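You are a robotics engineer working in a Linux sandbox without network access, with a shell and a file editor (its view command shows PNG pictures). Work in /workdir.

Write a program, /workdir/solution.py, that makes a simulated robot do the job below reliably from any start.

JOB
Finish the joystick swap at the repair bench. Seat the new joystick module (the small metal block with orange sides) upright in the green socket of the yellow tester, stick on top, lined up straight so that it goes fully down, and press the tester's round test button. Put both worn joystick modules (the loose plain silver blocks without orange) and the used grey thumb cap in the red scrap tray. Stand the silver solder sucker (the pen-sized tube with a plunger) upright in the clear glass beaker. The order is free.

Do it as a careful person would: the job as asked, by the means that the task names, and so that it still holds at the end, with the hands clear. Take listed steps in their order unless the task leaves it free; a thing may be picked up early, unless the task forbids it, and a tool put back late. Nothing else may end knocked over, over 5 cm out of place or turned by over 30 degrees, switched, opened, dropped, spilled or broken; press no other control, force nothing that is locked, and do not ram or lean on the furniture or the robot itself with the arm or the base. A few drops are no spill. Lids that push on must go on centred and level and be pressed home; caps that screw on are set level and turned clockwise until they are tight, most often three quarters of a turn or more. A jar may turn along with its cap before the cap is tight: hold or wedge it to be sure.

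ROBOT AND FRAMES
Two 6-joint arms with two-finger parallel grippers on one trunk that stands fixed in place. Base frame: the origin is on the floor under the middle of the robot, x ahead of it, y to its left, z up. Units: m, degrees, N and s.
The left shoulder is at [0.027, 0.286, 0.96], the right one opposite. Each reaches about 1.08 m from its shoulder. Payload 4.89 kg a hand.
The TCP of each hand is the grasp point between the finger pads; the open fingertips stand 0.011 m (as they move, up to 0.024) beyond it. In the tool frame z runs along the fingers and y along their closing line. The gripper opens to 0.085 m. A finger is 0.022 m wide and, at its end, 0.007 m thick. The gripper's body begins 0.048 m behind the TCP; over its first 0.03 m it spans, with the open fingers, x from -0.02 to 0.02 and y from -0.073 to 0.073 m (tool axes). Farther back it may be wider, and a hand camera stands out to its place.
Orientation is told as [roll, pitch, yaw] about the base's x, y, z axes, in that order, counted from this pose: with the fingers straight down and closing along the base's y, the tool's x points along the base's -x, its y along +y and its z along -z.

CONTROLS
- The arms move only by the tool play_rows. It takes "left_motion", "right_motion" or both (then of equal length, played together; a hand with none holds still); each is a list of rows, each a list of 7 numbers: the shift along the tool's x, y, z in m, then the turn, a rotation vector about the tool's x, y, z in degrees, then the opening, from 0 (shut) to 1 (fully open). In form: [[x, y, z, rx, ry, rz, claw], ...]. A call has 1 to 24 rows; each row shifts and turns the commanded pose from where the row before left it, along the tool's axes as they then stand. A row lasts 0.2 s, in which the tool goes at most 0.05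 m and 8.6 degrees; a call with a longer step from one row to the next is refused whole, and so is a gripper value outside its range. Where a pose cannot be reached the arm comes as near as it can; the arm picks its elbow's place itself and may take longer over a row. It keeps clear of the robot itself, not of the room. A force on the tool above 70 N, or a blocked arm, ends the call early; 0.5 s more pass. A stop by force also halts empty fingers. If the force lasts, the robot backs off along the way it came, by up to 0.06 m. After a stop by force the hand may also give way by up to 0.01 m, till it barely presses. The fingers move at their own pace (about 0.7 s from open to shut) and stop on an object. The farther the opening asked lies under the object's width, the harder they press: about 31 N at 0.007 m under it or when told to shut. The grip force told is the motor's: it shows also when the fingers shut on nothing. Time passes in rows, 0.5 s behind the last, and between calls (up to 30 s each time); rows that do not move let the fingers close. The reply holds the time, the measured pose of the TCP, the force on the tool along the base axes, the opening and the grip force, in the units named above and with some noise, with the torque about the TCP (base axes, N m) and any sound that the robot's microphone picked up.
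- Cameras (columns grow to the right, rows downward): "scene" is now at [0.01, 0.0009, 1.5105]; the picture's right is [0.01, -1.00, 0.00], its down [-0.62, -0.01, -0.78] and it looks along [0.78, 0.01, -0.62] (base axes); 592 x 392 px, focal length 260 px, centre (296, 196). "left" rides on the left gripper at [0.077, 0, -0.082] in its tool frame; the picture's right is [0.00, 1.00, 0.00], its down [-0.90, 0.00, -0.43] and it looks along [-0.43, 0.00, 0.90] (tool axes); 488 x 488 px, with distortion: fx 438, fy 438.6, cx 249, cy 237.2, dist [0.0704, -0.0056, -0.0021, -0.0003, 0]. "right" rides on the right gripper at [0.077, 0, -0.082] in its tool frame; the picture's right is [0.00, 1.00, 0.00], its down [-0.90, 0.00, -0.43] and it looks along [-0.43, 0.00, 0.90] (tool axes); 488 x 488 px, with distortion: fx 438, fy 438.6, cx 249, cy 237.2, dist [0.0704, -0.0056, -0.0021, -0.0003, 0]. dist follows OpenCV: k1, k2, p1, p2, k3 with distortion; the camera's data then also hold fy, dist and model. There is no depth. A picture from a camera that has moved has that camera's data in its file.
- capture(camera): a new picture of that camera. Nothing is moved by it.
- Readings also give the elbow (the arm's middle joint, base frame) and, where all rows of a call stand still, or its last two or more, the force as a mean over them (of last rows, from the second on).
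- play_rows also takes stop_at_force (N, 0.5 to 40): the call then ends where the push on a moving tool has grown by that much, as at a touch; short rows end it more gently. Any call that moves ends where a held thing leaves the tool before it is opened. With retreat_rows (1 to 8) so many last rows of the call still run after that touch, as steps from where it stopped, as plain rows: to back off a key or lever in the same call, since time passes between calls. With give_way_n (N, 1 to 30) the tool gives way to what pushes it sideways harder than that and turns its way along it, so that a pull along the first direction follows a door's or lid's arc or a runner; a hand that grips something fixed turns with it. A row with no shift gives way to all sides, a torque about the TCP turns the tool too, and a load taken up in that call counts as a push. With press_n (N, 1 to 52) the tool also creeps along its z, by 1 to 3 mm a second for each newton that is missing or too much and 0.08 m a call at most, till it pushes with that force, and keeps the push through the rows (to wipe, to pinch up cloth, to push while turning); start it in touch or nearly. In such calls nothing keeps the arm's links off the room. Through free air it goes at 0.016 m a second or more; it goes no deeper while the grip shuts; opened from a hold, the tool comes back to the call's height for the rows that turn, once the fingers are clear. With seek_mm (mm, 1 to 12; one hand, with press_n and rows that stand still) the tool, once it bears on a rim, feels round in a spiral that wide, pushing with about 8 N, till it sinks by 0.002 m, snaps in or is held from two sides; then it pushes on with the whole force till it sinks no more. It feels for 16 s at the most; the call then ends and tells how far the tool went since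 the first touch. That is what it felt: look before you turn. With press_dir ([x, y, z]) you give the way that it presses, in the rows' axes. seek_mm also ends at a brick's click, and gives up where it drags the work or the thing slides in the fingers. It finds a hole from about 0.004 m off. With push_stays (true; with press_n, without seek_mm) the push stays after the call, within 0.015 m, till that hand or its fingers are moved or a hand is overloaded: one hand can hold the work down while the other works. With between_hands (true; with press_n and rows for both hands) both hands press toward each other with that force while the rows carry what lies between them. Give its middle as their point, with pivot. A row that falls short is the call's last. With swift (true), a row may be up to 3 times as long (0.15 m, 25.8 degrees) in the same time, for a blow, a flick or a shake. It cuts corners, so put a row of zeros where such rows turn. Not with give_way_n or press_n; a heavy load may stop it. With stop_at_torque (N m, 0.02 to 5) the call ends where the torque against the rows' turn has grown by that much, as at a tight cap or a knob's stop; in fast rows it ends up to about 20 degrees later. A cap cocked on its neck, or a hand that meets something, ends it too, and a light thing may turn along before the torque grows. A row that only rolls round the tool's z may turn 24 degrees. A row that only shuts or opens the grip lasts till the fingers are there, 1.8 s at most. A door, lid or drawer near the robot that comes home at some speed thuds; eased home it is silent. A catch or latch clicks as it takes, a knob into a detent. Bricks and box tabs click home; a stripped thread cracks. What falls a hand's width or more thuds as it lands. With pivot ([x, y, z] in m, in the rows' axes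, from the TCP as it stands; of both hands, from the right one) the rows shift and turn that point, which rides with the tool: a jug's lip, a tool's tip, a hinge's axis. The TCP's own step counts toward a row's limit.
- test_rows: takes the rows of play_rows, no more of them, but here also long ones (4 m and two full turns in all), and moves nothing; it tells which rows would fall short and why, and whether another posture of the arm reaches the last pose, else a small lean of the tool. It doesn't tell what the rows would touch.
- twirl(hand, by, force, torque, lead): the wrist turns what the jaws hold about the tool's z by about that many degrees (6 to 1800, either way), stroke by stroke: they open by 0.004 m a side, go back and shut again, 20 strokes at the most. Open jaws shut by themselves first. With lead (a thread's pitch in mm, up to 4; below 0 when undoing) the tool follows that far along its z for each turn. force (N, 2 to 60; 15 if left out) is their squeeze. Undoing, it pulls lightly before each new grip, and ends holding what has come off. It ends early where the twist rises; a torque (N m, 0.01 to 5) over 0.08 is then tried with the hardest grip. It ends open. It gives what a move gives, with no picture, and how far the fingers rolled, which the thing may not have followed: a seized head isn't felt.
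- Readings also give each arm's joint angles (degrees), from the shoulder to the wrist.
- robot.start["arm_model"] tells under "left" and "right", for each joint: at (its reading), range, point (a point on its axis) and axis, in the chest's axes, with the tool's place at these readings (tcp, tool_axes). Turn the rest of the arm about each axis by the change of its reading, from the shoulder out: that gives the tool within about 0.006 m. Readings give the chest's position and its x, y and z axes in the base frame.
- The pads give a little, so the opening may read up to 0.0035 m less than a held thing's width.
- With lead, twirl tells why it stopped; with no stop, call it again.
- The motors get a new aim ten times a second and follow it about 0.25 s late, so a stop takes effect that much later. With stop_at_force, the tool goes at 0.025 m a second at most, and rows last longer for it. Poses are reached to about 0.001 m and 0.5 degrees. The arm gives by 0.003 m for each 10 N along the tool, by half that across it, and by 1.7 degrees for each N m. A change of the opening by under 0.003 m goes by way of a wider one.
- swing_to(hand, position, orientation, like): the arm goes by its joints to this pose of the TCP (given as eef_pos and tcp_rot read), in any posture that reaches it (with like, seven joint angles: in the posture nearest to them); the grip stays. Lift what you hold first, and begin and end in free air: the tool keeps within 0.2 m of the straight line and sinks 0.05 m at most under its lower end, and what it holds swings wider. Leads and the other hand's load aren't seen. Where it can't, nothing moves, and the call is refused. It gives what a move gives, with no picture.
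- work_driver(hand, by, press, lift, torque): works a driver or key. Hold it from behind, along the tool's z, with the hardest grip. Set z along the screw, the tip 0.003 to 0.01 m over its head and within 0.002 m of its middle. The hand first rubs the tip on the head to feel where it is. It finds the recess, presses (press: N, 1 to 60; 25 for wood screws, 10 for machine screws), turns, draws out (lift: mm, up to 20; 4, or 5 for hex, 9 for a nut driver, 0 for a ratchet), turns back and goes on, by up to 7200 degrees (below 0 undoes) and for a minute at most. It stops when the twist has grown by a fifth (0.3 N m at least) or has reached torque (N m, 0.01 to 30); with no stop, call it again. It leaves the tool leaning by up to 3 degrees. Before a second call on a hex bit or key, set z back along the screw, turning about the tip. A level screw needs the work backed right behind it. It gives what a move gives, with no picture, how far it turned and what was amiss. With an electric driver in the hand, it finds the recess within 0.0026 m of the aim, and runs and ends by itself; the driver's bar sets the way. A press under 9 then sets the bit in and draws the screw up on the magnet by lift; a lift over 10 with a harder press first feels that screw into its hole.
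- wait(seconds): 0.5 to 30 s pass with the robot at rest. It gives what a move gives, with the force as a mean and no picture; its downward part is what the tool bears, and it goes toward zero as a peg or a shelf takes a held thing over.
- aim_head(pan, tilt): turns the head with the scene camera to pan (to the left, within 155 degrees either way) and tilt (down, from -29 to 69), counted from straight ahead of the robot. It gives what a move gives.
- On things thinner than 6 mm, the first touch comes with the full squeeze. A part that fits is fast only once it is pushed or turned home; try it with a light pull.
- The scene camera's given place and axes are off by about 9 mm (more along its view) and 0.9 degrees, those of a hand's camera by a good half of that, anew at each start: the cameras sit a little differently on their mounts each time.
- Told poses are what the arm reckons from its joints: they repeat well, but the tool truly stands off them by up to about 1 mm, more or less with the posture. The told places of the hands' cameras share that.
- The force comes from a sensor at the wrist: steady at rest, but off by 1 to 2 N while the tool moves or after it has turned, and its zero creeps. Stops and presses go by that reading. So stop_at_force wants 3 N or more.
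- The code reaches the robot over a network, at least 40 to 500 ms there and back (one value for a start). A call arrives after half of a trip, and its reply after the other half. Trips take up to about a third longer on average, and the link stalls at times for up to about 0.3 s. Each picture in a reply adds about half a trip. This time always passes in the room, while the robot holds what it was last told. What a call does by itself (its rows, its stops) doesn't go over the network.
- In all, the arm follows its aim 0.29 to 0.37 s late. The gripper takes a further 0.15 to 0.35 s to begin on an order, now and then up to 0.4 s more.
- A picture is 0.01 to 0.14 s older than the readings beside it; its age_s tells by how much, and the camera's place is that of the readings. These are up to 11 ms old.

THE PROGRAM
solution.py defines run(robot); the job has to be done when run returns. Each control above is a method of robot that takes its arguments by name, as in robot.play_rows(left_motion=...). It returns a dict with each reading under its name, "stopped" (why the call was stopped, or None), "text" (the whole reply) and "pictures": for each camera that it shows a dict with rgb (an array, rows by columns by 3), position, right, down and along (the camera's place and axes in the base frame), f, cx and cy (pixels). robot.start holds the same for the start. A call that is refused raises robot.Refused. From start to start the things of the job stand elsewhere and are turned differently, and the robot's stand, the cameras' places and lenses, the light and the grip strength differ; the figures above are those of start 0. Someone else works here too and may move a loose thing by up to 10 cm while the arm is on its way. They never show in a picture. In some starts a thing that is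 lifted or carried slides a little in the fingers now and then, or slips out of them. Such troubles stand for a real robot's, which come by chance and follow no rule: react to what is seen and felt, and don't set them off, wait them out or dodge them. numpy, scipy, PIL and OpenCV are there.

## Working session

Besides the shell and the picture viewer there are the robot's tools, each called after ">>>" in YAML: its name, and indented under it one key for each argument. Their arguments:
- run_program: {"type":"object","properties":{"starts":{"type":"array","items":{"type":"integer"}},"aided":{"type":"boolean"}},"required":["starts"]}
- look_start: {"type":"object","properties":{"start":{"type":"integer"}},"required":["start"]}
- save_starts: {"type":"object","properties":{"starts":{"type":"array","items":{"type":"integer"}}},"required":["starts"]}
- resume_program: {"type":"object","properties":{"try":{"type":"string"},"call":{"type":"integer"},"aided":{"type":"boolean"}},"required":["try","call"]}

Start 0 reads:
clock: 0.0
left_eef_pos: [0.4345, 0.1895, 1.2591]
left_tcp_rot: [-0.1, 0.0, 0.0]
left_ft_force: [0.0, 0.0, 0.0]
left_ft_torque: [0.0, 0.0, 0.0]
left_gripper_width: 0.0851
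left_grip_force: 0.0
left_joint angles: [13.8, -7.4, 0.0, 79.6, 72.2, 89.9, 13.8]
left_elbow: [0.005, 0.4261, 1.381]
right_eef_pos: [0.4233, -0.2135, 1.2452]
right_tcp_rot: [0.0, 0.0, -0.1]
right_ft_force: [0.0, 0.0, 0.0]
right_ft_torque: [0.0, 0.0, 0.0]
right_gripper_width: 0.0851
right_grip_force: 0.2
right_joint angles: [10.9, -10.9, 0.0, 84.6, 73.7, 90.0, 11.0]
right_elbow: [-0.0201, -0.428, 1.3771]
chest position: [-0.0001, -0.0, 0.96]
chest axes: [[1.0, -0.0002, 0.0], [0.0002, 1.0, 0.0], [0.0, 0.0, 1.0]]
head pan, tilt: [0.5, 38.5]
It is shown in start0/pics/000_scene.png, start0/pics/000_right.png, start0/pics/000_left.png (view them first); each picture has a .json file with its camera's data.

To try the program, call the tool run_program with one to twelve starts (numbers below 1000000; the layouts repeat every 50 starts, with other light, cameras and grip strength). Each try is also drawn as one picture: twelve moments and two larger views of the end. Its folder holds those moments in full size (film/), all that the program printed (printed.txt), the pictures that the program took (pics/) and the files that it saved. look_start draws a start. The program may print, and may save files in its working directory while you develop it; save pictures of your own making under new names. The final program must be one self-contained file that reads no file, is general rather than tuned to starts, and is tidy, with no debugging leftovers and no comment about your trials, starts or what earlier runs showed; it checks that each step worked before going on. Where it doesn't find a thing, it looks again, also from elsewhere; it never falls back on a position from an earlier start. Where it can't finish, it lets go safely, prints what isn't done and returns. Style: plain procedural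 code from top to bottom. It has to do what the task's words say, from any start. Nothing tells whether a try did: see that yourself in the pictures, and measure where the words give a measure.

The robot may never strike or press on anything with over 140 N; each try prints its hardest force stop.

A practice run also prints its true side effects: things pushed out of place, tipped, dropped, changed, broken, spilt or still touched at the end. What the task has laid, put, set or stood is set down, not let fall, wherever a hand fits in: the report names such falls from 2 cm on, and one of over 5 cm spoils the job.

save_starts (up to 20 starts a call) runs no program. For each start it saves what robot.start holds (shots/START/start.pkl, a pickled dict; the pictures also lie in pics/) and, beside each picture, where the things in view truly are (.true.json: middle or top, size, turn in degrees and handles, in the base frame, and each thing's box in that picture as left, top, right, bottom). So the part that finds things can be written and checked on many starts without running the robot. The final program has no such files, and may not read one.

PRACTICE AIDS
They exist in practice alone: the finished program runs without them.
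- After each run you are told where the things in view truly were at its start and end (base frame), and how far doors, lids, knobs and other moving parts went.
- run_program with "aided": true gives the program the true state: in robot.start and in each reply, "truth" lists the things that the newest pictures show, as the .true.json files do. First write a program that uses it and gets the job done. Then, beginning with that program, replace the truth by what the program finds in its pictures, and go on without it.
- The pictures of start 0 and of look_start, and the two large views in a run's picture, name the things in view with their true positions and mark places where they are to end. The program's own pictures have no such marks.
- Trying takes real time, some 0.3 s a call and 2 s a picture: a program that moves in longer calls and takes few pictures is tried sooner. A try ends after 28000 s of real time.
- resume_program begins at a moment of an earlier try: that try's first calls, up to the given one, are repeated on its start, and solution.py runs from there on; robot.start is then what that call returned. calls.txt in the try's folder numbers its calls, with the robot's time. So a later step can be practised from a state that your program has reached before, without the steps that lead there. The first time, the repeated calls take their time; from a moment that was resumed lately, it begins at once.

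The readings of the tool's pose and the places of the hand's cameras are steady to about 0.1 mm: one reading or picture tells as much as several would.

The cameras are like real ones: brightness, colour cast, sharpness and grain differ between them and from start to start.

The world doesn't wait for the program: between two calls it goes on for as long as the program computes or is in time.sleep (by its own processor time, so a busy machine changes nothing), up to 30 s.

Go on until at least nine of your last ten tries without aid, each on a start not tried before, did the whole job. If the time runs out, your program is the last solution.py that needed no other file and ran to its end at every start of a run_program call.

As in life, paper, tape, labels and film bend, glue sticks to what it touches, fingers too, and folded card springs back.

```bash
cd /workdir; ls -laR . | head -50; cat start0/pics/*.json; nproc; free -g; python3 -c "import cv2, scipy, numpy; print(cv2.__version__, scipy.__version__, numpy.__version__)"; pip list 2>/dev/null
```

```text
.:
total 16
drwxr-xr-x  4 agent agent 4096 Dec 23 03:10 .
drwxr-xr-x 22 root  root  4096 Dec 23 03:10 ..
drwxr-xr-x  2 agent agent 4096 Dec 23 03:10 pics
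drwxr-xr-x  3 agent agent 4096 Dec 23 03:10 start0

./pics:
total 8
drwxr-xr-x 2 agent agent 4096 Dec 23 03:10 .
drwxr-xr-x 4 agent agent 4096 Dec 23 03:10 ..

./start0:
total 12
drwxr-xr-x 3 agent agent 4096 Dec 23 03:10 .
drwxr-xr-x 4 agent agent 4096 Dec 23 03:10 ..
drwxr-xr-x 2 agent agent 4096 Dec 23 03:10 pics

./start0/pics:
total 1008
drwxr-xr-x 2 agent agent   4096 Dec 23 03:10 .
drwxr-xr-x 3 agent agent   4096 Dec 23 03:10 ..
-rw-r--r-- 1 agent agent    274 Jan  1  1970 000_left.json
-rw-r--r-- 1 agent agent 339324 Jan  1  1970 000_left.png
-rw-r--r-- 1 agent agent    274 Jan  1  1970 000_right.json
-rw-r--r-- 1 agent agent 324687 Jan  1  1970 000_right.png
-rw-r--r-- 1 agent agent    193 Jan  1  1970 000_scene.json
-rw-r--r-- 1 agent agent 341694 Jan  1  1970 000_scene.png
{"position": [0.3587, 0.1897, 1.3414], "right": [0.0014, 1.0, -0.0011], "down": [0.902, -0.0007, 0.4317], "along": [0.4317, -0.0015, -0.902], "f": 438.0, "cx": 249.0, "cy": 237.2, "fy": 438.6, "dist": [0.0704, -0.0056, -0.0021, -0.0003, 0], "model": "radial", "age_s": 0.05}{"position": [0.3465, -0.2128, 1.3274], "right": [0.0019, 1.0, 0.0], "down": [0.9019, -0.0018, 0.4318], "along": [0.4318, -0.0008, -0.9019], "f": 438.0, "cx": 249.0, "cy": 237.2, "fy": 438.6, "dist": [0.0704, -0.0056, -0.0021, -0.0003, 0], "model": "radial", "age_s": 0.048}{"position": [0.01, 0.0009, 1.5105], "right": [0.0091, -1.0, 0.0], "down": [-0.6228, -0.0057, -0.7823], "along": [0.7823, 0.0071, -0.6229], "f": 260.5, "cx": 296.0, "cy": 196.0, "age_s": 0.026}2
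               total        used        free      shared  buff/cache   available
Mem:               3           0           3           0           0           3
Swap:              0           0           0
4.12.0 1.16.1 2.3.5
```

View /workdir/start0/pics/000_scene.png

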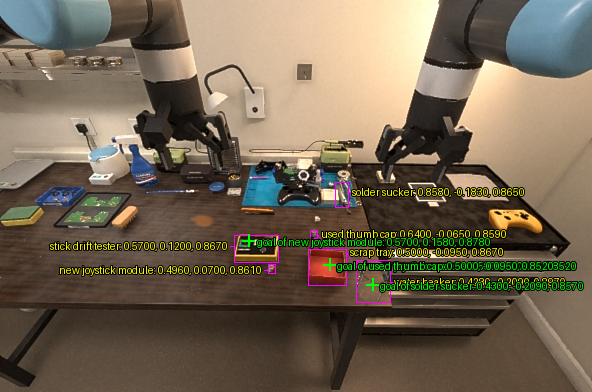

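View /workdir/start0/pics/000_right.png

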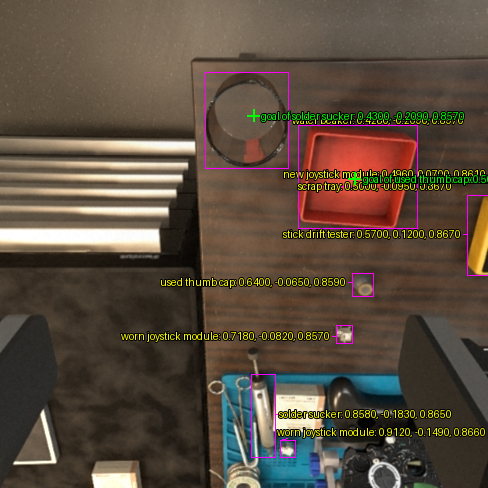

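View /workdir/start0/pics/000_left.png

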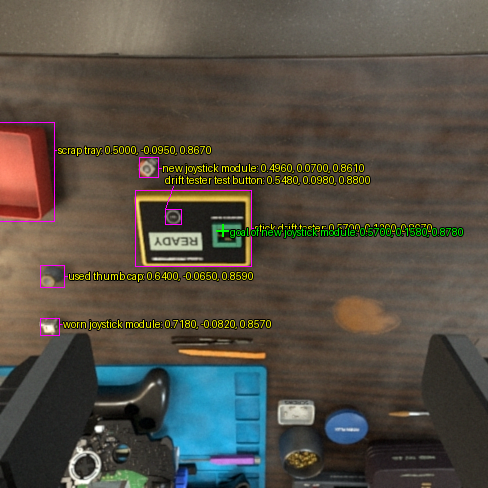

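>>> save_starts:
  starts: [0,1,2,3,4,5,6,7,8,9,10,11,12,13,14,15,16,17,18,19]

```text
shots/0: start.pkl, pics/000_scene.true.json, pics/000_right.true.json, pics/000_left.true.json
shots/1: start.pkl, pics/000_scene.true.json, pics/000_right.true.json, pics/000_left.true.json
shots/2: start.pkl, pics/000_scene.true.json, pics/000_right.true.json, pics/000_left.true.json
shots/3: start.pkl, pics/000_scene.true.json, pics/000_right.true.json, pics/000_left.true.json
shots/4: start.pkl, pics/000_scene.true.json, pics/000_right.true.json, pics/000_left.true.json
shots/5: start.pkl, pics/000_scene.true.json, pics/000_right.true.json, pics/000_left.true.json
shots/6: start.pkl, pics/000_scene.true.json, pics/000_right.true.json, pics/000_left.true.json
shots/7: start.pkl, pics/000_scene.true.json, pics/000_right.true.json, pics/000_left.true.json
shots/8: start.pkl, pics/000_scene.true.json, pics/000_right.true.json, pics/000_left.true.json
shots/9: start.pkl, pics/000_scene.true.json, pics/000_right.true.json, pics/000_left.true.json
shots/10: start.pkl, pics/000_scene.true.json, pics/000_right.true.json, pics/000_left.true.json
shots/11: start.pkl, pics/000_scene.true.json, pics/000_right.true.json, pics/000_left.true.json
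shots/12: start.pkl, pics/000_scene.true.json, pics/000_right.true.json, pics/000_left.true.json
shots/13: start.pkl, pics/000_scene.true.json, pics/000_right.true.json, pics/000_left.true.json
shots/14: start.pkl, pics/000_scene.true.json, pics/000_right.true.json, pics/000_left.true.json
shots/15: start.pkl, pics/000_scene.true.json, pics/000_right.true.json, pics/000_left.true.json
shots/16: start.pkl, pics/000_scene.true.json, pics/000_right.true.json, pics/000_left.true.json
shots/17: start.pkl, pics/000_scene.true.json, pics/000_right.true.json, pics/000_left.true.json
shots/18: start.pkl, pics/000_scene.true.json, pics/000_right.true.json, pics/000_left.true.json
shots/19: start.pkl, pics/000_scene.true.json, pics/000_right.true.json, pics/000_left.true.json
```

```bash
cd /workdir; ls -R shots | head -30; cat shots/0/pics/*.true.json; python3 -c "
import pickle
s=pickle.load(open('shots/0/start.pkl','rb'))
for k,v in s.items():
    if k!='pictures': print(k,repr(v))
print({k:{a:b for a,b in v.items() if a!='rgb'} for k,v in s['pictures'].items()})
"
```

```text
shots:
0
1
10
11
12
13
14
15
16
17
18
19
2
3
4
5
6
7
8
9

shots/0:
pics
start.pkl

shots/0/pics:
000_left.json
000_left.png
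000_left.true.json
{"time_s": 0.0, "things": [{"name": "new joystick module", "centre": [0.496, 0.07, 0.861], "size": [0.021, 0.016, 0.022], "yaw": 137.0, "tilt": 0, "foot_top_z": [0.85, 0.872], "box": [139, 157, 158, 177]}, {"name": "tester socket", "top": [0.57, 0.158, 0.878], "size": [0.022, 0.017], "yaw": -90.0}, {"name": "drift tester test button", "centre": [0.548, 0.098, 0.88], "handles": [[0.548, 0.098, 0.881]], "moves": "slides", "axis": [0.0, 0.0, -1.0], "now": -0.0, "shut_open": [0.0, 0.002], "box": [165, 209, 181, 224]}, {"name": "worn joystick module", "centre": [0.912, -0.149, 0.866], "size": [0.021, 0.014, 0.022], "yaw": -114.0, "tilt": 180, "foot_top_z": [0.855, 0.877]}, {"name": "scrap tray", "top": [0.5, -0.095, 0.852], "size": [0.098, 0.09], "yaw": 85.0}, {"name": "worn joystick module", "centre": [0.718, -0.082, 0.857], "size": [0.019, 0.014, 0.022], "yaw": -90.0, "tilt": 90, "foot_top_z": [0.85, 0.864], "box": [40, 318, 59, 335]}, {"name": "used thumb cap", "centre": [0.64, -0.065, 0.859], "size": [0.025, 0.024, 0.019], "yaw": 18.0, "tilt": 0, "foot_top_z": [0.85, 0.869], "box": [40, 265, 64, 287]}, {"name": "solder sucker", "centre": [0.858, -0.183, 0.865], "size": [0.02, 0.151, 0.02], "yaw": -82.0, "tilt": 0, "foot_top_z": [0.855, 0.875]}, {"name": "water beaker", "centre": [0.428, -0.209, 0.897], "size": [0.075, 0.071, 0.095], "yaw": -10.0, "tilt": 0, "foot_top_z": [0.85, 0.945]}, {"name": "scrap tray", "centre": [0.5, -0.095, 0.867], "size": [0.104, 0.096, 0.034], "yaw": 85.0, "tilt": 0, "foot_top_z": [0.85, 0.884], "box": [-5, 122, 54, 221]}, {"name": "stick drift tester", "centre": [0.57, 0.12, 0.867], "size": [0.13, 0.09, 0.035], "yaw": -90.0, "tilt": 0, "foot_top_z": [0.85, 0.885], "box": [135, 190, 251, 266]}]}{"time_s": 0.0, "things": [{"name":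 "new joystick module", "centre": [0.496, 0.07, 0.861], "size": [0.021, 0.016, 0.022], "yaw": 137.0, "tilt": 0, "foot_top_z": [0.85, 0.872], "box": [495, 164, 502, 181]}, {"name": "tester socket", "top": [0.57, 0.158, 0.878], "size": [0.022, 0.017], "yaw": -90.0}, {"name": "drift tester test button", "centre": [0.548, 0.098, 0.88], "handles": [[0.548, 0.098, 0.881]], "moves": "slides", "axis": [0.0, 0.0, -1.0], "now": -0.0, "shut_open": [0.0, 0.002]}, {"name": "worn joystick module", "centre": [0.912, -0.149, 0.866], "size": [0.021, 0.014, 0.022], "yaw": -114.0, "tilt": 180, "foot_top_z": [0.855, 0.877], "box": [280, 440, 295, 457]}, {"name": "scrap tray", "top": [0.5, -0.095, 0.852], "size": [0.098, 0.09], "yaw": 85.0}, {"name": "worn joystick module", "centre": [0.718, -0.082, 0.857], "size": [0.019, 0.014, 0.022], "yaw": -90.0, "tilt": 90, "foot_top_z": [0.85, 0.864], "box": [336, 325, 352, 343]}, {"name": "used thumb cap", "centre": [0.64, -0.065, 0.859], "size": [0.025, 0.024, 0.019], "yaw": 18.0, "tilt": 0, "foot_top_z": [0.85, 0.869], "box": [352, 273, 373, 296]}, {"name": "solder sucker", "centre": [0.858, -0.183, 0.865], "size": [0.02, 0.151, 0.02], "yaw": -82.0, "tilt": 0, "foot_top_z": [0.855, 0.875], "box": [251, 374, 275, 457]}, {"name": "water beaker", "centre": [0.428, -0.209, 0.897], "size": [0.075, 0.071, 0.095], "yaw": -10.0, "tilt": 0, "foot_top_z": [0.85, 0.945], "box": [205, 72, 288, 168]}, {"name": "scrap tray", "centre": [0.5, -0.095, 0.867], "size": [0.104, 0.096, 0.034], "yaw": 85.0, "tilt": 0, "foot_top_z": [0.85, 0.884], "box": [298, 125, 417, 228]}, {"name": "stick drift tester", "centre": [0.57, 0.12, 0.867], "size": [0.13, 0.09, 0.035], "yaw": -90.0, "tilt": 0, "foot_top_z": [0.85, 0.885], "box": [467, 195, 501, 275]}]}{"time_s": 0.0, "things":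 [{"name": "new joystick module", "centre": [0.496, 0.07, 0.861], "size": [0.021, 0.016, 0.022], "yaw": 137.0, "tilt": 0, "foot_top_z": [0.85, 0.872], "box": [268, 264, 275, 273]}, {"name": "tester socket", "top": [0.57, 0.158, 0.878], "size": [0.022, 0.017], "yaw": -90.0}, {"name": "drift tester test button", "centre": [0.548, 0.098, 0.88], "handles": [[0.548, 0.098, 0.881]], "moves": "slides", "axis": [0.0, 0.0, -1.0], "now": -0.0, "shut_open": [0.0, 0.002]}, {"name": "worn joystick module", "centre": [0.912, -0.149, 0.866], "size": [0.021, 0.014, 0.022], "yaw": -114.0, "tilt": 180, "foot_top_z": [0.855, 0.877]}, {"name": "scrap tray", "top": [0.5, -0.095, 0.852], "size": [0.098, 0.09], "yaw": 85.0}, {"name": "worn joystick module", "centre": [0.718, -0.082, 0.857], "size": [0.019, 0.014, 0.022], "yaw": -90.0, "tilt": 90, "foot_top_z": [0.85, 0.864]}, {"name": "used thumb cap", "centre": [0.64, -0.065, 0.859], "size": [0.025, 0.024, 0.019], "yaw": 18.0, "tilt": 0, "foot_top_z": [0.85, 0.869], "box": [310, 230, 317, 238]}, {"name": "solder sucker", "centre": [0.858, -0.183, 0.865], "size": [0.02, 0.151, 0.02], "yaw": -82.0, "tilt": 0, "foot_top_z": [0.855, 0.875], "box": [335, 182, 348, 207]}, {"name": "water beaker", "centre": [0.428, -0.209, 0.897], "size": [0.075, 0.071, 0.095], "yaw": -10.0, "tilt": 0, "foot_top_z": [0.85, 0.945], "box": [356, 260, 390, 302]}, {"name": "scrap tray", "centre": [0.5, -0.095, 0.867], "size": [0.104, 0.096, 0.034], "yaw": 85.0, "tilt": 0, "foot_top_z": [0.85, 0.884], "box": [308, 249, 346, 285]}, {"name": "stick drift tester", "centre": [0.57, 0.12, 0.867], "size": [0.13, 0.09, 0.035], "yaw": -90.0, "tilt": 0, "foot_top_z": [0.85, 0.885], "box": [234, 235, 278, 262]}]}stopped None
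text 'clock: 0.0\nleft_eef_pos: [0.4345, 0.1895, 1.2591]\nleft_tcp_rot: [-0.1, 0.0, 0.0]\nleft_ft_force: [0.0, 0.0, 0.0]\nleft_ft_torque: [0.0, 0.0, 0.0]\nleft_gripper_width: 0.0851\nleft_grip_force: 0.0\nleft_joint angles: [13.8, -7.4, 0.0, 79.6, 72.2, 89.9, 13.8]\nleft_elbow: [0.005, 0.4261, 1.381]\nright_eef_pos: [0.4233, -0.2135, 1.2452]\nright_tcp_rot: [0.0, 0.0, -0.1]\nright_ft_force: [0.0, 0.0, 0.0]\nright_ft_torque: [0.0, 0.0, 0.0]\nright_gripper_width: 0.0851\nright_grip_force: 0.2\nright_joint angles: [10.9, -10.9, 0.0, 84.6, 73.7, 90.0, 11.0]\nright_elbow: [-0.0201, -0.428, 1.3771]\nchest position: [-0.0001, -0.0, 0.96]\nchest axes: [[1.0, -0.0002, 0.0], [0.0002, 1.0, 0.0], [0.0, 0.0, 1.0]]\nhead pan, tilt: [0.5, 38.5]'
clock 0.0
left_eef_pos [0.4345, 0.1895, 1.2591]
left_tcp_rot [-0.1, 0.0, 0.0]
left_ft_force [0.0, 0.0, 0.0]
left_ft_torque [0.0, 0.0, 0.0]
left_gripper_width 0.0851
left_grip_force 0.0
left_joint angles [13.8, -7.4, 0.0, 79.6, 72.2, 89.9, 13.8]
left_elbow [0.005, 0.4261, 1.381]
right_eef_pos [0.4233, -0.2135, 1.2452]
right_tcp_rot [0.0, 0.0, -0.1]
right_ft_force [0.0, 0.0, 0.0]
right_ft_torque [0.0, 0.0, 0.0]
right_gripper_width 0.0851
right_grip_force 0.2
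right_joint angles [10.9, -10.9, 0.0, 84.6, 73.7, 90.0, 11.0]
right_elbow [-0.0201, -0.428, 1.3771]
chest position [-0.0001, -0.0, 0.96]
chest axes [[1.0, -0.0002, 0.0], [0.0002, 1.0, 0.0], [0.0, 0.0, 1.0]]
head pan, tilt [0.5, 38.5]
arm_model {'left': {'at': [13.82, -7.39, 0.0, 79.61, 72.23, 89.93, 13.81], 'range': [[-170.0, 170.0], [-95.0, 112.0], [0.0, 0.0], [2.0, 164.0], [-66.0, 273.0], [-170.0, 170.0], [-175.0, 175.0]], 'point': [[0.06, 0.42, 0.0], [0.027, 0.286, 0.0], [0.027, 0.286, 0.0], [0.0052, 0.4263, 0.4215], [0.3677, 0.3371, 0.5412], [0.3373, 0.2138, 0.5412], [0.4344, 0.1898, 0.4412]], 'axis': [[0.0, 0.0, -1.0], [0.2389, 0.971, 0.0], [0.0, 0.0, 0.0], [0.2389, 0.971, 0.0], [-0.2389, -0.971, 0.0], [0.971, -0.2389, 0.0003], [0.0, 0.0013, 1.0]], 'slides': [False, False, False, False, False, False, False], 'tcp': [0.4344, 0.1896, 0.2992], 'tool_axes': [[-1.0, 0.0002, 0.0], [0.0002, 1.0, -0.0013], [0.0, -0.0013, -1.0]]}, 'right': {'at': [10.94, -10.87, 0.0, 84.56, 73.71, 90.02, 10.99], 'range': [[-170.0, 170.0], [-95.0, 112.0], [0.0, 0.0], [2.0, 164.0], [-66.0, 273.0], [-170.0, 170.0], [-175.0, 175.0]], 'point': [[0.06, -0.42, 0.0], [0.0338, -0.2845, 0.0], [0.0338, -0.2845, 0.0], [-0.02, -0.4283, 0.4174], [0.3494, -0.357, 0.5274], [0.3253, -0.2323, 0.5274], [0.4235, -0.2133, 0.4275]], 'axis': [[0.0, 0.0, 1.0], [-0.1898, 0.9818, 0.0], [0.0, 0.0, 0.0], [-0.1898, 0.9818, 0.0], [0.1898, -0.9818, 0.0], [-0.9818, -0.1898, -0.0003], [0.0004, -0.0003, -1.0]], 'slides': [False, False, False, False, False, False, False], 'tcp': [0.4235, -0.2134, 0.2854], 'tool_axes': [[-1.0, 0.0008, -0.0004], [0.0008, 1.0, -0.0003], [0.0004, -0.0003, -1.0]]}}
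{'scene': {'position': array([1.0000e-02, 9.0000e-04, 1.5105e+00]), 'right': array([ 0.0091, -1.    ,  0.    ]), 'down': array([-0.6228, -0.0057, -0.7823]), 'along': array([ 0.7823,  0.0071, -0.6229]), 'f': 260.5, 'cx': 296.0, 'cy': 196.0, 'age_s': 0.026}, 'right': {'position': array([ 0.3465, -0.2128,  1.3274]), 'right': array([0.0019, 1.    , 0.    ]), 'down': array([ 0.9019, -0.0018,  0.4318]), 'along': array([ 4.318e-01, -8.000e-04, -9.019e-01]), 'f': 438.0, 'cx': 249.0, 'cy': 237.2, 'fy': 438.6, 'dist': array([ 0.0704, -0.0056, -0.0021, -0.0003,  0.    ]), 'model': 'radial', 'age_s': 0.048}, 'left': {'position': array([0.3587, 0.1897, 1.3414]), 'right': array([ 0.0014,  1.    , -0.0011]), 'down': array([ 9.020e-01, -7.000e-04,  4.317e-01]), 'along': array([ 0.4317, -0.0015, -0.902 ]), 'f': 438.0, 'cx': 249.0, 'cy': 237.2, 'fy': 438.6, 'dist': array([ 0.0704, -0.0056, -0.0021, -0.0003,  0.    ]), 'model': 'radial', 'age_s': 0.05}}
```

>>> save_starts:
  starts: [20,21,22,23,24,25,26,27,28,29,30,31,32,33,34,35,36,37,38,39]

```text
shots/20: start.pkl, pics/000_scene.true.json, pics/000_right.true.json, pics/000_left.true.json
shots/21: start.pkl, pics/000_scene.true.json, pics/000_right.true.json, pics/000_left.true.json
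shots/22: start.pkl, pics/000_scene.true.json, pics/000_right.true.json, pics/000_left.true.json
shots/23: start.pkl, pics/000_scene.true.json, pics/000_right.true.json, pics/000_left.true.json
shots/24: start.pkl, pics/000_scene.true.json, pics/000_right.true.json, pics/000_left.true.json
shots/25: start.pkl, pics/000_scene.true.json, pics/000_right.true.json, pics/000_left.true.json
shots/26: start.pkl, pics/000_scene.true.json, pics/000_right.true.json, pics/000_left.true.json
shots/27: start.pkl, pics/000_scene.true.json, pics/000_right.true.json, pics/000_left.true.json
shots/28: start.pkl, pics/000_scene.true.json, pics/000_right.true.json, pics/000_left.true.json
shots/29: start.pkl, pics/000_scene.true.json, pics/000_right.true.json, pics/000_left.true.json
shots/30: start.pkl, pics/000_scene.true.json, pics/000_right.true.json, pics/000_left.true.json
shots/31: start.pkl, pics/000_scene.true.json, pics/000_right.true.json, pics/000_left.true.json
shots/32: start.pkl, pics/000_scene.true.json, pics/000_right.true.json, pics/000_left.true.json
shots/33: start.pkl, pics/000_scene.true.json, pics/000_right.true.json, pics/000_left.true.json
shots/34: start.pkl, pics/000_scene.true.json, pics/000_right.true.json, pics/000_left.true.json
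shots/35: start.pkl, pics/000_scene.true.json, pics/000_right.true.json, pics/000_left.true.json
shots/36: start.pkl, pics/000_scene.true.json, pics/000_right.true.json, pics/000_left.true.json
shots/37: start.pkl, pics/000_scene.true.json, pics/000_right.true.json, pics/000_left.true.json
shots/38: start.pkl, pics/000_scene.true.json, pics/000_right.true.json, pics/000_left.true.json
shots/39: start.pkl, pics/000_scene.true.json, pics/000_right.true.json, pics/000_left.true.json
```

>>> save_starts:
  starts: [40,41,42,43,44,45,46,47,48,49]

```text
shots/40: start.pkl, pics/000_scene.true.json, pics/000_right.true.json, pics/000_left.true.json
shots/41: start.pkl, pics/000_scene.true.json, pics/000_right.true.json, pics/000_left.true.json
shots/42: start.pkl, pics/000_scene.true.json, pics/000_right.true.json, pics/000_left.true.json
shots/43: start.pkl, pics/000_scene.true.json, pics/000_right.true.json, pics/000_left.true.json
shots/44: start.pkl, pics/000_scene.true.json, pics/000_right.true.json, pics/000_left.true.json
shots/45: start.pkl, pics/000_scene.true.json, pics/000_right.true.json, pics/000_left.true.json
shots/46: start.pkl, pics/000_scene.true.json, pics/000_right.true.json, pics/000_left.true.json
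shots/47: start.pkl, pics/000_scene.true.json, pics/000_right.true.json, pics/000_left.true.json
shots/48: start.pkl, pics/000_scene.true.json, pics/000_right.true.json, pics/000_left.true.json
shots/49: start.pkl, pics/000_scene.true.json, pics/000_right.true.json, pics/000_left.true.json
```

```bash
cd /workdir; mkdir -p dev; cat > dev/tab.py <<'E'
import json,glob,pickle
T={}
for s in range(50):
    d=json.load(open(f'shots/{s}/pics/000_scene.true.json'))['things']
    T[s]=d
for nm in ['new joystick module','tester socket','drift tester test button','worn joystick module','used thumb cap','solder sucker','water beaker','scrap tray','stick drift tester']:
    print('==',nm)
    for s in range(50):
        print(s,' | '.join(f"{t.get('centre',t.get('top'))} {t.get('yaw')} {t.get('tilt')} {t.get('foot_top_z')} {t.get('size')}" for t in T[s] if t['name']==nm and ('centre' in t or nm=='tester socket')))
print(set(t['name'] for s in T for t in T[s]))
E
python3 dev/tab.py > dev/tab.txt; awk '/== new/,/== tester/' dev/tab.txt;  awk '/== worn/,/== used/' dev/tab.txt; tail -1 dev/tab.txt
```

```text
== new joystick module
0 [0.496, 0.07, 0.861] 137.0 0 [0.85, 0.872] [0.021, 0.016, 0.022]
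1 [0.607, 0.051, 0.861] -96.0 0 [0.85, 0.872] [0.021, 0.016, 0.022]
2 [0.372, 0.021, 0.861] -43.0 0 [0.85, 0.872] [0.021, 0.016, 0.022]
3 [0.31, -0.011, 0.861] -37.0 0 [0.85, 0.872] [0.021, 0.016, 0.022]
4 [0.518, 0.013, 0.861] 171.0 0 [0.85, 0.872] [0.021, 0.016, 0.022]
5 [0.427, -0.056, 0.861] -92.0 0 [0.85, 0.872] [0.021, 0.016, 0.022]
6 [0.634, 0.082, 0.861] -8.0 0 [0.85, 0.872] [0.021, 0.016, 0.022]
7 [0.502, -0.015, 0.861] -36.0 0 [0.85, 0.872] [0.021, 0.016, 0.022]
8 [0.476, 0.005, 0.861] -179.0 0 [0.85, 0.872] [0.021, 0.016, 0.022]
9 [0.398, -0.046, 0.861] -170.0 0 [0.85, 0.872] [0.021, 0.016, 0.022]
10 [0.451, 0.149, 0.861] -167.0 0 [0.85, 0.872] [0.021, 0.016, 0.022]
11 [0.61, 0.195, 0.861] -159.0 0 [0.85, 0.872] [0.021, 0.016, 0.022]
12 [0.486, -0.075, 0.861] 49.0 0 [0.85, 0.872] [0.021, 0.016, 0.022]
13 [0.625, -0.081, 0.861] 152.0 0 [0.85, 0.872] [0.021, 0.016, 0.022]
14 [0.432, 0.0, 0.861] -88.0 0 [0.85, 0.872] [0.021, 0.016, 0.022]
15 [0.656, -0.003, 0.861] 60.0 0 [0.85, 0.872] [0.021, 0.016, 0.022]
16 [0.57, -0.074, 0.861] 125.0 0 [0.85, 0.872] [0.021, 0.016, 0.022]
17 [0.684, 0.029, 0.861] -35.0 0 [0.85, 0.872] [0.021, 0.016, 0.022]
18 [0.663, 0.011, 0.861] 128.0 0 [0.85, 0.872] [0.021, 0.016, 0.022]
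19 [0.617, -0.297, 0.861] 136.0 0 [0.85, 0.872] [0.021, 0.016, 0.022]
20 [0.464, 0.109, 0.861] -37.0 0 [0.85, 0.872] [0.021, 0.016, 0.022]
21 [0.617, 0.137, 0.861] 21.0 0 [0.85, 0.872] [0.021, 0.016, 0.022]
22 [0.623, -0.06, 0.861] 164.0 0 [0.85, 0.872] [0.021, 0.016, 0.022]
23 [0.521, 0.287, 0.861] -90.0 0 [0.85, 0.872] [0.021, 0.016, 0.022]
24 [0.679, 0.068, 0.861] -113.0 0 [0.85, 0.872] [0.021, 0.016, 0.022]
25 [0.571, -0.042, 0.861] -1.0 0 [0.85, 0.872] [0.021, 0.016, 0.022]
26 [0.555, 0.1, 0.861] 29.0 0 [0.85, 0.872] [0.021, 0.016, 0.022]
27 [0.59, 0.177, 0.861] 113.0 0 [0.85, 0.872] [0.021, 0.016, 0.022]
28 [0.643, -0.086, 0.861] 61.0 0 [0.85, 0.872] [0.021, 0.016, 0.022]
29 [0.408, -0.014, 0.861] -88.0 0 [0.85, 0.872] [0.021, 0.016, 0.022]
30 [0.706, -0.001, 0.861] -134.0 0 [0.85, 0.872] [0.021, 0.016, 0.022]
31 [0.452, -0.129, 0.861] -10.0 0 [0.85, 0.872] [0.021, 0.016, 0.022]
32 [0.36, 0.007, 0.861] -157.0 0 [0.85, 0.872] [0.021, 0.016, 0.022]
33 [0.681, -0.068, 0.861] -45.0 0 [0.85, 0.872] [0.021, 0.016, 0.022]
34 [0.432, -0.001, 0.861] -53.0 0 [0.85, 0.872] [0.021, 0.016, 0.022]
35 [0.588, 0.022, 0.861] 159.0 0 [0.85, 0.872] [0.021, 0.016, 0.022]
36 [0.631, 0.063, 0.861] -177.0 0 [0.85, 0.872] [0.021, 0.016, 0.022]
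37 [0.583, 0.268, 0.861] -99.0 0 [0.85, 0.872] [0.021, 0.016, 0.022]
38 [0.613, -0.025, 0.861] 91.0 0 [0.85, 0.872] [0.021, 0.016, 0.022]
39 [0.629, 0.035, 0.861] 83.0 0 [0.85, 0.872] [0.021, 0.016, 0.022]
40 [0.7, -0.018, 0.861] 81.0 0 [0.85, 0.872] [0.021, 0.016, 0.022]
41 [0.549, 0.073, 0.861] 60.0 0 [0.85, 0.872] [0.021, 0.016, 0.022]
42 [0.57, -0.072, 0.861] 178.0 0 [0.85, 0.872] [0.021, 0.016, 0.022]
43 [0.356, 0.001, 0.861] -138.0 0 [0.85, 0.872] [0.021, 0.016, 0.022]
44 [0.43, 0.128, 0.861] 111.0 0 [0.85, 0.872] [0.021, 0.016, 0.022]
45 [0.416, 0.111, 0.861] 102.0 0 [0.85, 0.872] [0.021, 0.016, 0.022]
46 [0.37, -0.004, 0.861] -84.0 0 [0.85, 0.872] [0.021, 0.016, 0.022]
47 [0.419, -0.02, 0.861] 83.0 0 [0.85, 0.872] [0.021, 0.016, 0.022]
48 [0.391, 0.039, 0.861] -68.0 0 [0.85, 0.872] [0.021, 0.016, 0.022]
49 [0.552, 0.274, 0.861] -11.0 0 [0.85, 0.872] [0.021, 0.016, 0.022]
== tester socket
== worn joystick module
0 [0.912, -0.149, 0.866] -114.0 180 [0.855, 0.877] [0.021, 0.014, 0.022] | [0.718, -0.082, 0.857] -90.0 90 [0.85, 0.864] [0.019, 0.014, 0.022]
1 [0.862, -0.149, 0.866] -114.0 180 [0.855, 0.877] [0.021, 0.014, 0.022] | [0.668, -0.082, 0.857] -90.0 90 [0.85, 0.864] [0.019, 0.014, 0.022]
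2 [0.862, -0.149, 0.866] -114.0 180 [0.855, 0.877] [0.021, 0.014, 0.022] | [0.668, -0.082, 0.857] -90.0 90 [0.85, 0.864] [0.019, 0.014, 0.022]
3 [0.812, -0.199, 0.866] -114.0 180 [0.855, 0.877] [0.021, 0.014, 0.022] | [0.618, -0.132, 0.857] -90.0 90 [0.85, 0.864] [0.019, 0.014, 0.022]
4 [0.862, -0.149, 0.866] -114.0 180 [0.855, 0.877] [0.021, 0.014, 0.022] | [0.668, -0.082, 0.857] -90.0 90 [0.85, 0.864] [0.019, 0.014, 0.022]
5 [0.812, -0.149, 0.866] -114.0 180 [0.855, 0.877] [0.021, 0.014, 0.022] | [0.618, -0.082, 0.857] -90.0 90 [0.85, 0.864] [0.019, 0.014, 0.022]
6 [0.862, -0.099, 0.866] -114.0 180 [0.855, 0.877] [0.021, 0.014, 0.022] | [0.668, -0.032, 0.857] -90.0 90 [0.85, 0.864] [0.019, 0.014, 0.022]
7 [0.812, -0.099, 0.866] -114.0 180 [0.855, 0.877] [0.021, 0.014, 0.022] | [0.618, -0.032, 0.857] -90.0 90 [0.85, 0.864] [0.019, 0.014, 0.022]
8 [0.812, -0.149, 0.866] -114.0 180 [0.855, 0.877] [0.021, 0.014, 0.022] | [0.618, -0.082, 0.857] -90.0 90 [0.85, 0.864] [0.019, 0.014, 0.022]
9 [0.862, -0.199, 0.866] -114.0 180 [0.855, 0.877] [0.021, 0.014, 0.022] | [0.668, -0.132, 0.857] -90.0 90 [0.85, 0.864] [0.019, 0.014, 0.022]
10 [0.862, -0.099, 0.866] -114.0 180 [0.855, 0.877] [0.021, 0.014, 0.022] | [0.668, -0.032, 0.857] -90.0 90 [0.85, 0.864] [0.019, 0.014, 0.022]
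11 [0.862, -0.099, 0.866] -114.0 180 [0.855, 0.877] [0.021, 0.014, 0.022] | [0.668, -0.032, 0.857] -90.0 90 [0.85, 0.864] [0.019, 0.014, 0.022]
12 [0.912, -0.149, 0.866] -114.0 180 [0.855, 0.877] [0.021, 0.014, 0.022] | [0.718, -0.082, 0.857] -90.0 90 [0.85, 0.864] [0.019, 0.014, 0.022]
13 [0.862, -0.199, 0.866] -114.0 180 [0.855, 0.877] [0.021, 0.014, 0.022] | [0.668, -0.132, 0.857] -90.0 90 [0.85, 0.864] [0.019, 0.014, 0.022]
14 [0.862, -0.149, 0.866] -114.0 180 [0.855, 0.877] [0.021, 0.014, 0.022] | [0.668, -0.082, 0.857] -90.0 90 [0.85, 0.864] [0.019, 0.014, 0.022]
15 [0.812, -0.099, 0.866] -114.0 180 [0.855, 0.877] [0.021, 0.014, 0.022] | [0.618, -0.032, 0.857] -90.0 90 [0.85, 0.864] [0.019, 0.014, 0.022]
16 [0.862, -0.199, 0.866] -114.0 180 [0.855, 0.877] [0.021, 0.014, 0.022] | [0.668, -0.132, 0.857] -90.0 90 [0.85, 0.864] [0.019, 0.014, 0.022]
17 [0.862, -0.149, 0.866] -114.0 180 [0.855, 0.877] [0.021, 0.014, 0.022] | [0.668, -0.082, 0.857] -90.0 90 [0.85, 0.864] [0.019, 0.014, 0.022]
18 [0.862, -0.099, 0.866] -114.0 180 [0.855, 0.877] [0.021, 0.014, 0.022] | [0.668, -0.032, 0.857] -90.0 90 [0.85, 0.864] [0.019, 0.014, 0.022]
19 [0.912, -0.199, 0.866] -114.0 180 [0.855, 0.877] [0.021, 0.014, 0.022] | [0.718, -0.132, 0.857] -90.0 90 [0.85, 0.864] [0.019, 0.014, 0.022]
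20 [0.912, -0.199, 0.866] -114.0 180 [0.855, 0.877] [0.021, 0.014, 0.022] | [0.718, -0.132, 0.857] -90.0 90 [0.85, 0.864] [0.019, 0.014, 0.022]
21 [0.862, -0.099, 0.866] -114.0 180 [0.855, 0.877] [0.021, 0.014, 0.022] | [0.668, -0.032, 0.857] -90.0 90 [0.85, 0.864] [0.019, 0.014, 0.022]
22 [0.862, -0.149, 0.866] -114.0 180 [0.855, 0.877] [0.021, 0.014, 0.022] | [0.668, -0.082, 0.857] -90.0 90 [0.85, 0.864] [0.019, 0.014, 0.022]
23 [0.812, -0.099, 0.866] -114.0 180 [0.855, 0.877] [0.021, 0.014, 0.022] | [0.618, -0.032, 0.857] -90.0 90 [0.85, 0.864] [0.019, 0.014, 0.022]
24 [0.912, -0.199, 0.866] -114.0 180 [0.855, 0.877] [0.021, 0.014, 0.022] | [0.718, -0.132, 0.857] -90.0 90 [0.85, 0.864] [0.019, 0.014, 0.022]
25 [0.812, -0.149, 0.866] -114.0 180 [0.855, 0.877] [0.021, 0.014, 0.022] | [0.618, -0.082, 0.857] -90.0 90 [0.85, 0.864] [0.019, 0.014, 0.022]
26 [0.812, -0.199, 0.866] -114.0 180 [0.855, 0.877] [0.021, 0.014, 0.022] | [0.618, -0.132, 0.857] -90.0 90 [0.85, 0.864] [0.019, 0.014, 0.022]
27 [0.862, -0.149, 0.866] -114.0 180 [0.855, 0.877] [0.021, 0.014, 0.022] | [0.668, -0.082, 0.857] -90.0 90 [0.85, 0.864] [0.019, 0.014, 0.022]
28 [0.912, -0.149, 0.866] -114.0 180 [0.855, 0.877] [0.021, 0.014, 0.022] | [0.718, -0.082, 0.857] -90.0 90 [0.85, 0.864] [0.019, 0.014, 0.022]
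29 [0.862, -0.149, 0.866] -114.0 180 [0.855, 0.877] [0.021, 0.014, 0.022] | [0.668, -0.082, 0.857] -90.0 90 [0.85, 0.864] [0.019, 0.014, 0.022]
30 [0.862, -0.149, 0.866] -114.0 180 [0.855, 0.877] [0.021, 0.014, 0.022] | [0.668, -0.082, 0.857] -90.0 90 [0.85, 0.864] [0.019, 0.014, 0.022]
31 [0.812, -0.149, 0.866] -114.0 180 [0.855, 0.877] [0.021, 0.014, 0.022] | [0.618, -0.082, 0.857] -90.0 90 [0.85, 0.864] [0.019, 0.014, 0.022]
32 [0.862, -0.149, 0.866] -114.0 180 [0.855, 0.877] [0.021, 0.014, 0.022] | [0.668, -0.082, 0.857] -90.0 90 [0.85, 0.864] [0.019, 0.014, 0.022]
33 [0.862, -0.099, 0.866] -114.0 180 [0.855, 0.877] [0.021, 0.014, 0.022] | [0.668, -0.032, 0.857] -90.0 90 [0.85, 0.864] [0.019, 0.014, 0.022]
34 [0.912, -0.149, 0.866] -114.0 180 [0.855, 0.877] [0.021, 0.014, 0.022] | [0.718, -0.082, 0.857] -90.0 90 [0.85, 0.864] [0.019, 0.014, 0.022]
35 [0.812, -0.099, 0.866] -114.0 180 [0.855, 0.877] [0.021, 0.014, 0.022] | [0.618, -0.032, 0.857] -90.0 90 [0.85, 0.864] [0.019, 0.014, 0.022]
36 [0.862, -0.099, 0.866] -114.0 180 [0.855, 0.877] [0.021, 0.014, 0.022] | [0.668, -0.032, 0.857] -90.0 90 [0.85, 0.864] [0.019, 0.014, 0.022]
37 [0.862, -0.099, 0.866] -114.0 180 [0.855, 0.877] [0.021, 0.014, 0.022] | [0.668, -0.032, 0.857] -90.0 90 [0.85, 0.864] [0.019, 0.014, 0.022]
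38 [0.862, -0.149, 0.866] -114.0 180 [0.855, 0.877] [0.021, 0.014, 0.022] | [0.668, -0.082, 0.857] -90.0 90 [0.85, 0.864] [0.019, 0.014, 0.022]
39 [0.862, -0.199, 0.866] -114.0 180 [0.855, 0.877] [0.021, 0.014, 0.022] | [0.668, -0.132, 0.857] -90.0 90 [0.85, 0.864] [0.019, 0.014, 0.022]
40 [0.862, -0.199, 0.866] -114.0 180 [0.855, 0.877] [0.021, 0.014, 0.022] | [0.668, -0.132, 0.857] -90.0 90 [0.85, 0.864] [0.019, 0.014, 0.022]
41 [0.862, -0.099, 0.866] -114.0 180 [0.855, 0.877] [0.021, 0.014, 0.022] | [0.668, -0.032, 0.857] -90.0 90 [0.85, 0.864] [0.019, 0.014, 0.022]
42 [0.812, -0.149, 0.866] -114.0 180 [0.855, 0.877] [0.021, 0.014, 0.022] | [0.618, -0.082, 0.857] -90.0 90 [0.85, 0.864] [0.019, 0.014, 0.022]
43 [0.812, -0.199, 0.866] -114.0 180 [0.855, 0.877] [0.021, 0.014, 0.022] | [0.618, -0.132, 0.857] -90.0 90 [0.85, 0.864] [0.019, 0.014, 0.022]
44 [0.862, -0.149, 0.866] -114.0 180 [0.855, 0.877] [0.021, 0.014, 0.022] | [0.668, -0.082, 0.857] -90.0 90 [0.85, 0.864] [0.019, 0.014, 0.022]
45 [0.668, -0.032, 0.857] -90.0 90 [0.85, 0.864] [0.019, 0.014, 0.022]
46 [0.862, -0.199, 0.866] -114.0 180 [0.855, 0.877] [0.021, 0.014, 0.022] | [0.668, -0.132, 0.857] -90.0 90 [0.85, 0.864] [0.019, 0.014, 0.022]
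47 [0.912, -0.149, 0.866] -114.0 180 [0.855, 0.877] [0.021, 0.014, 0.022] | [0.718, -0.082, 0.857] -90.0 90 [0.85, 0.864] [0.019, 0.014, 0.022]
48 [0.862, -0.149, 0.866] -114.0 180 [0.855, 0.877] [0.021, 0.014, 0.022] | [0.668, -0.082, 0.857] -90.0 90 [0.85, 0.864] [0.019, 0.014, 0.022]
49 [0.862, -0.099, 0.866] -114.0 180 [0.855, 0.877] [0.021, 0.014, 0.022] | [0.668, -0.032, 0.857] -90.0 90 [0.85, 0.864] [0.019, 0.014, 0.022]
== used thumb cap
{'pry tool', 'scrap tray', 'tweezers', 'drift tester test button', 'tester socket', 'tweezers leg', 'controller front shell', 'worn joystick module', 'solder sucker', 'controller chassis', 'solder sucker plunger', 'ring forceps', 'joystick carton', 'forceps arm', 'water beaker', 'used thumb cap', 'solder sucker release button', 'stick drift tester', 'long jaw clamp screw', 'chip puller arm', 'new joystick module', 'case screw'}
```

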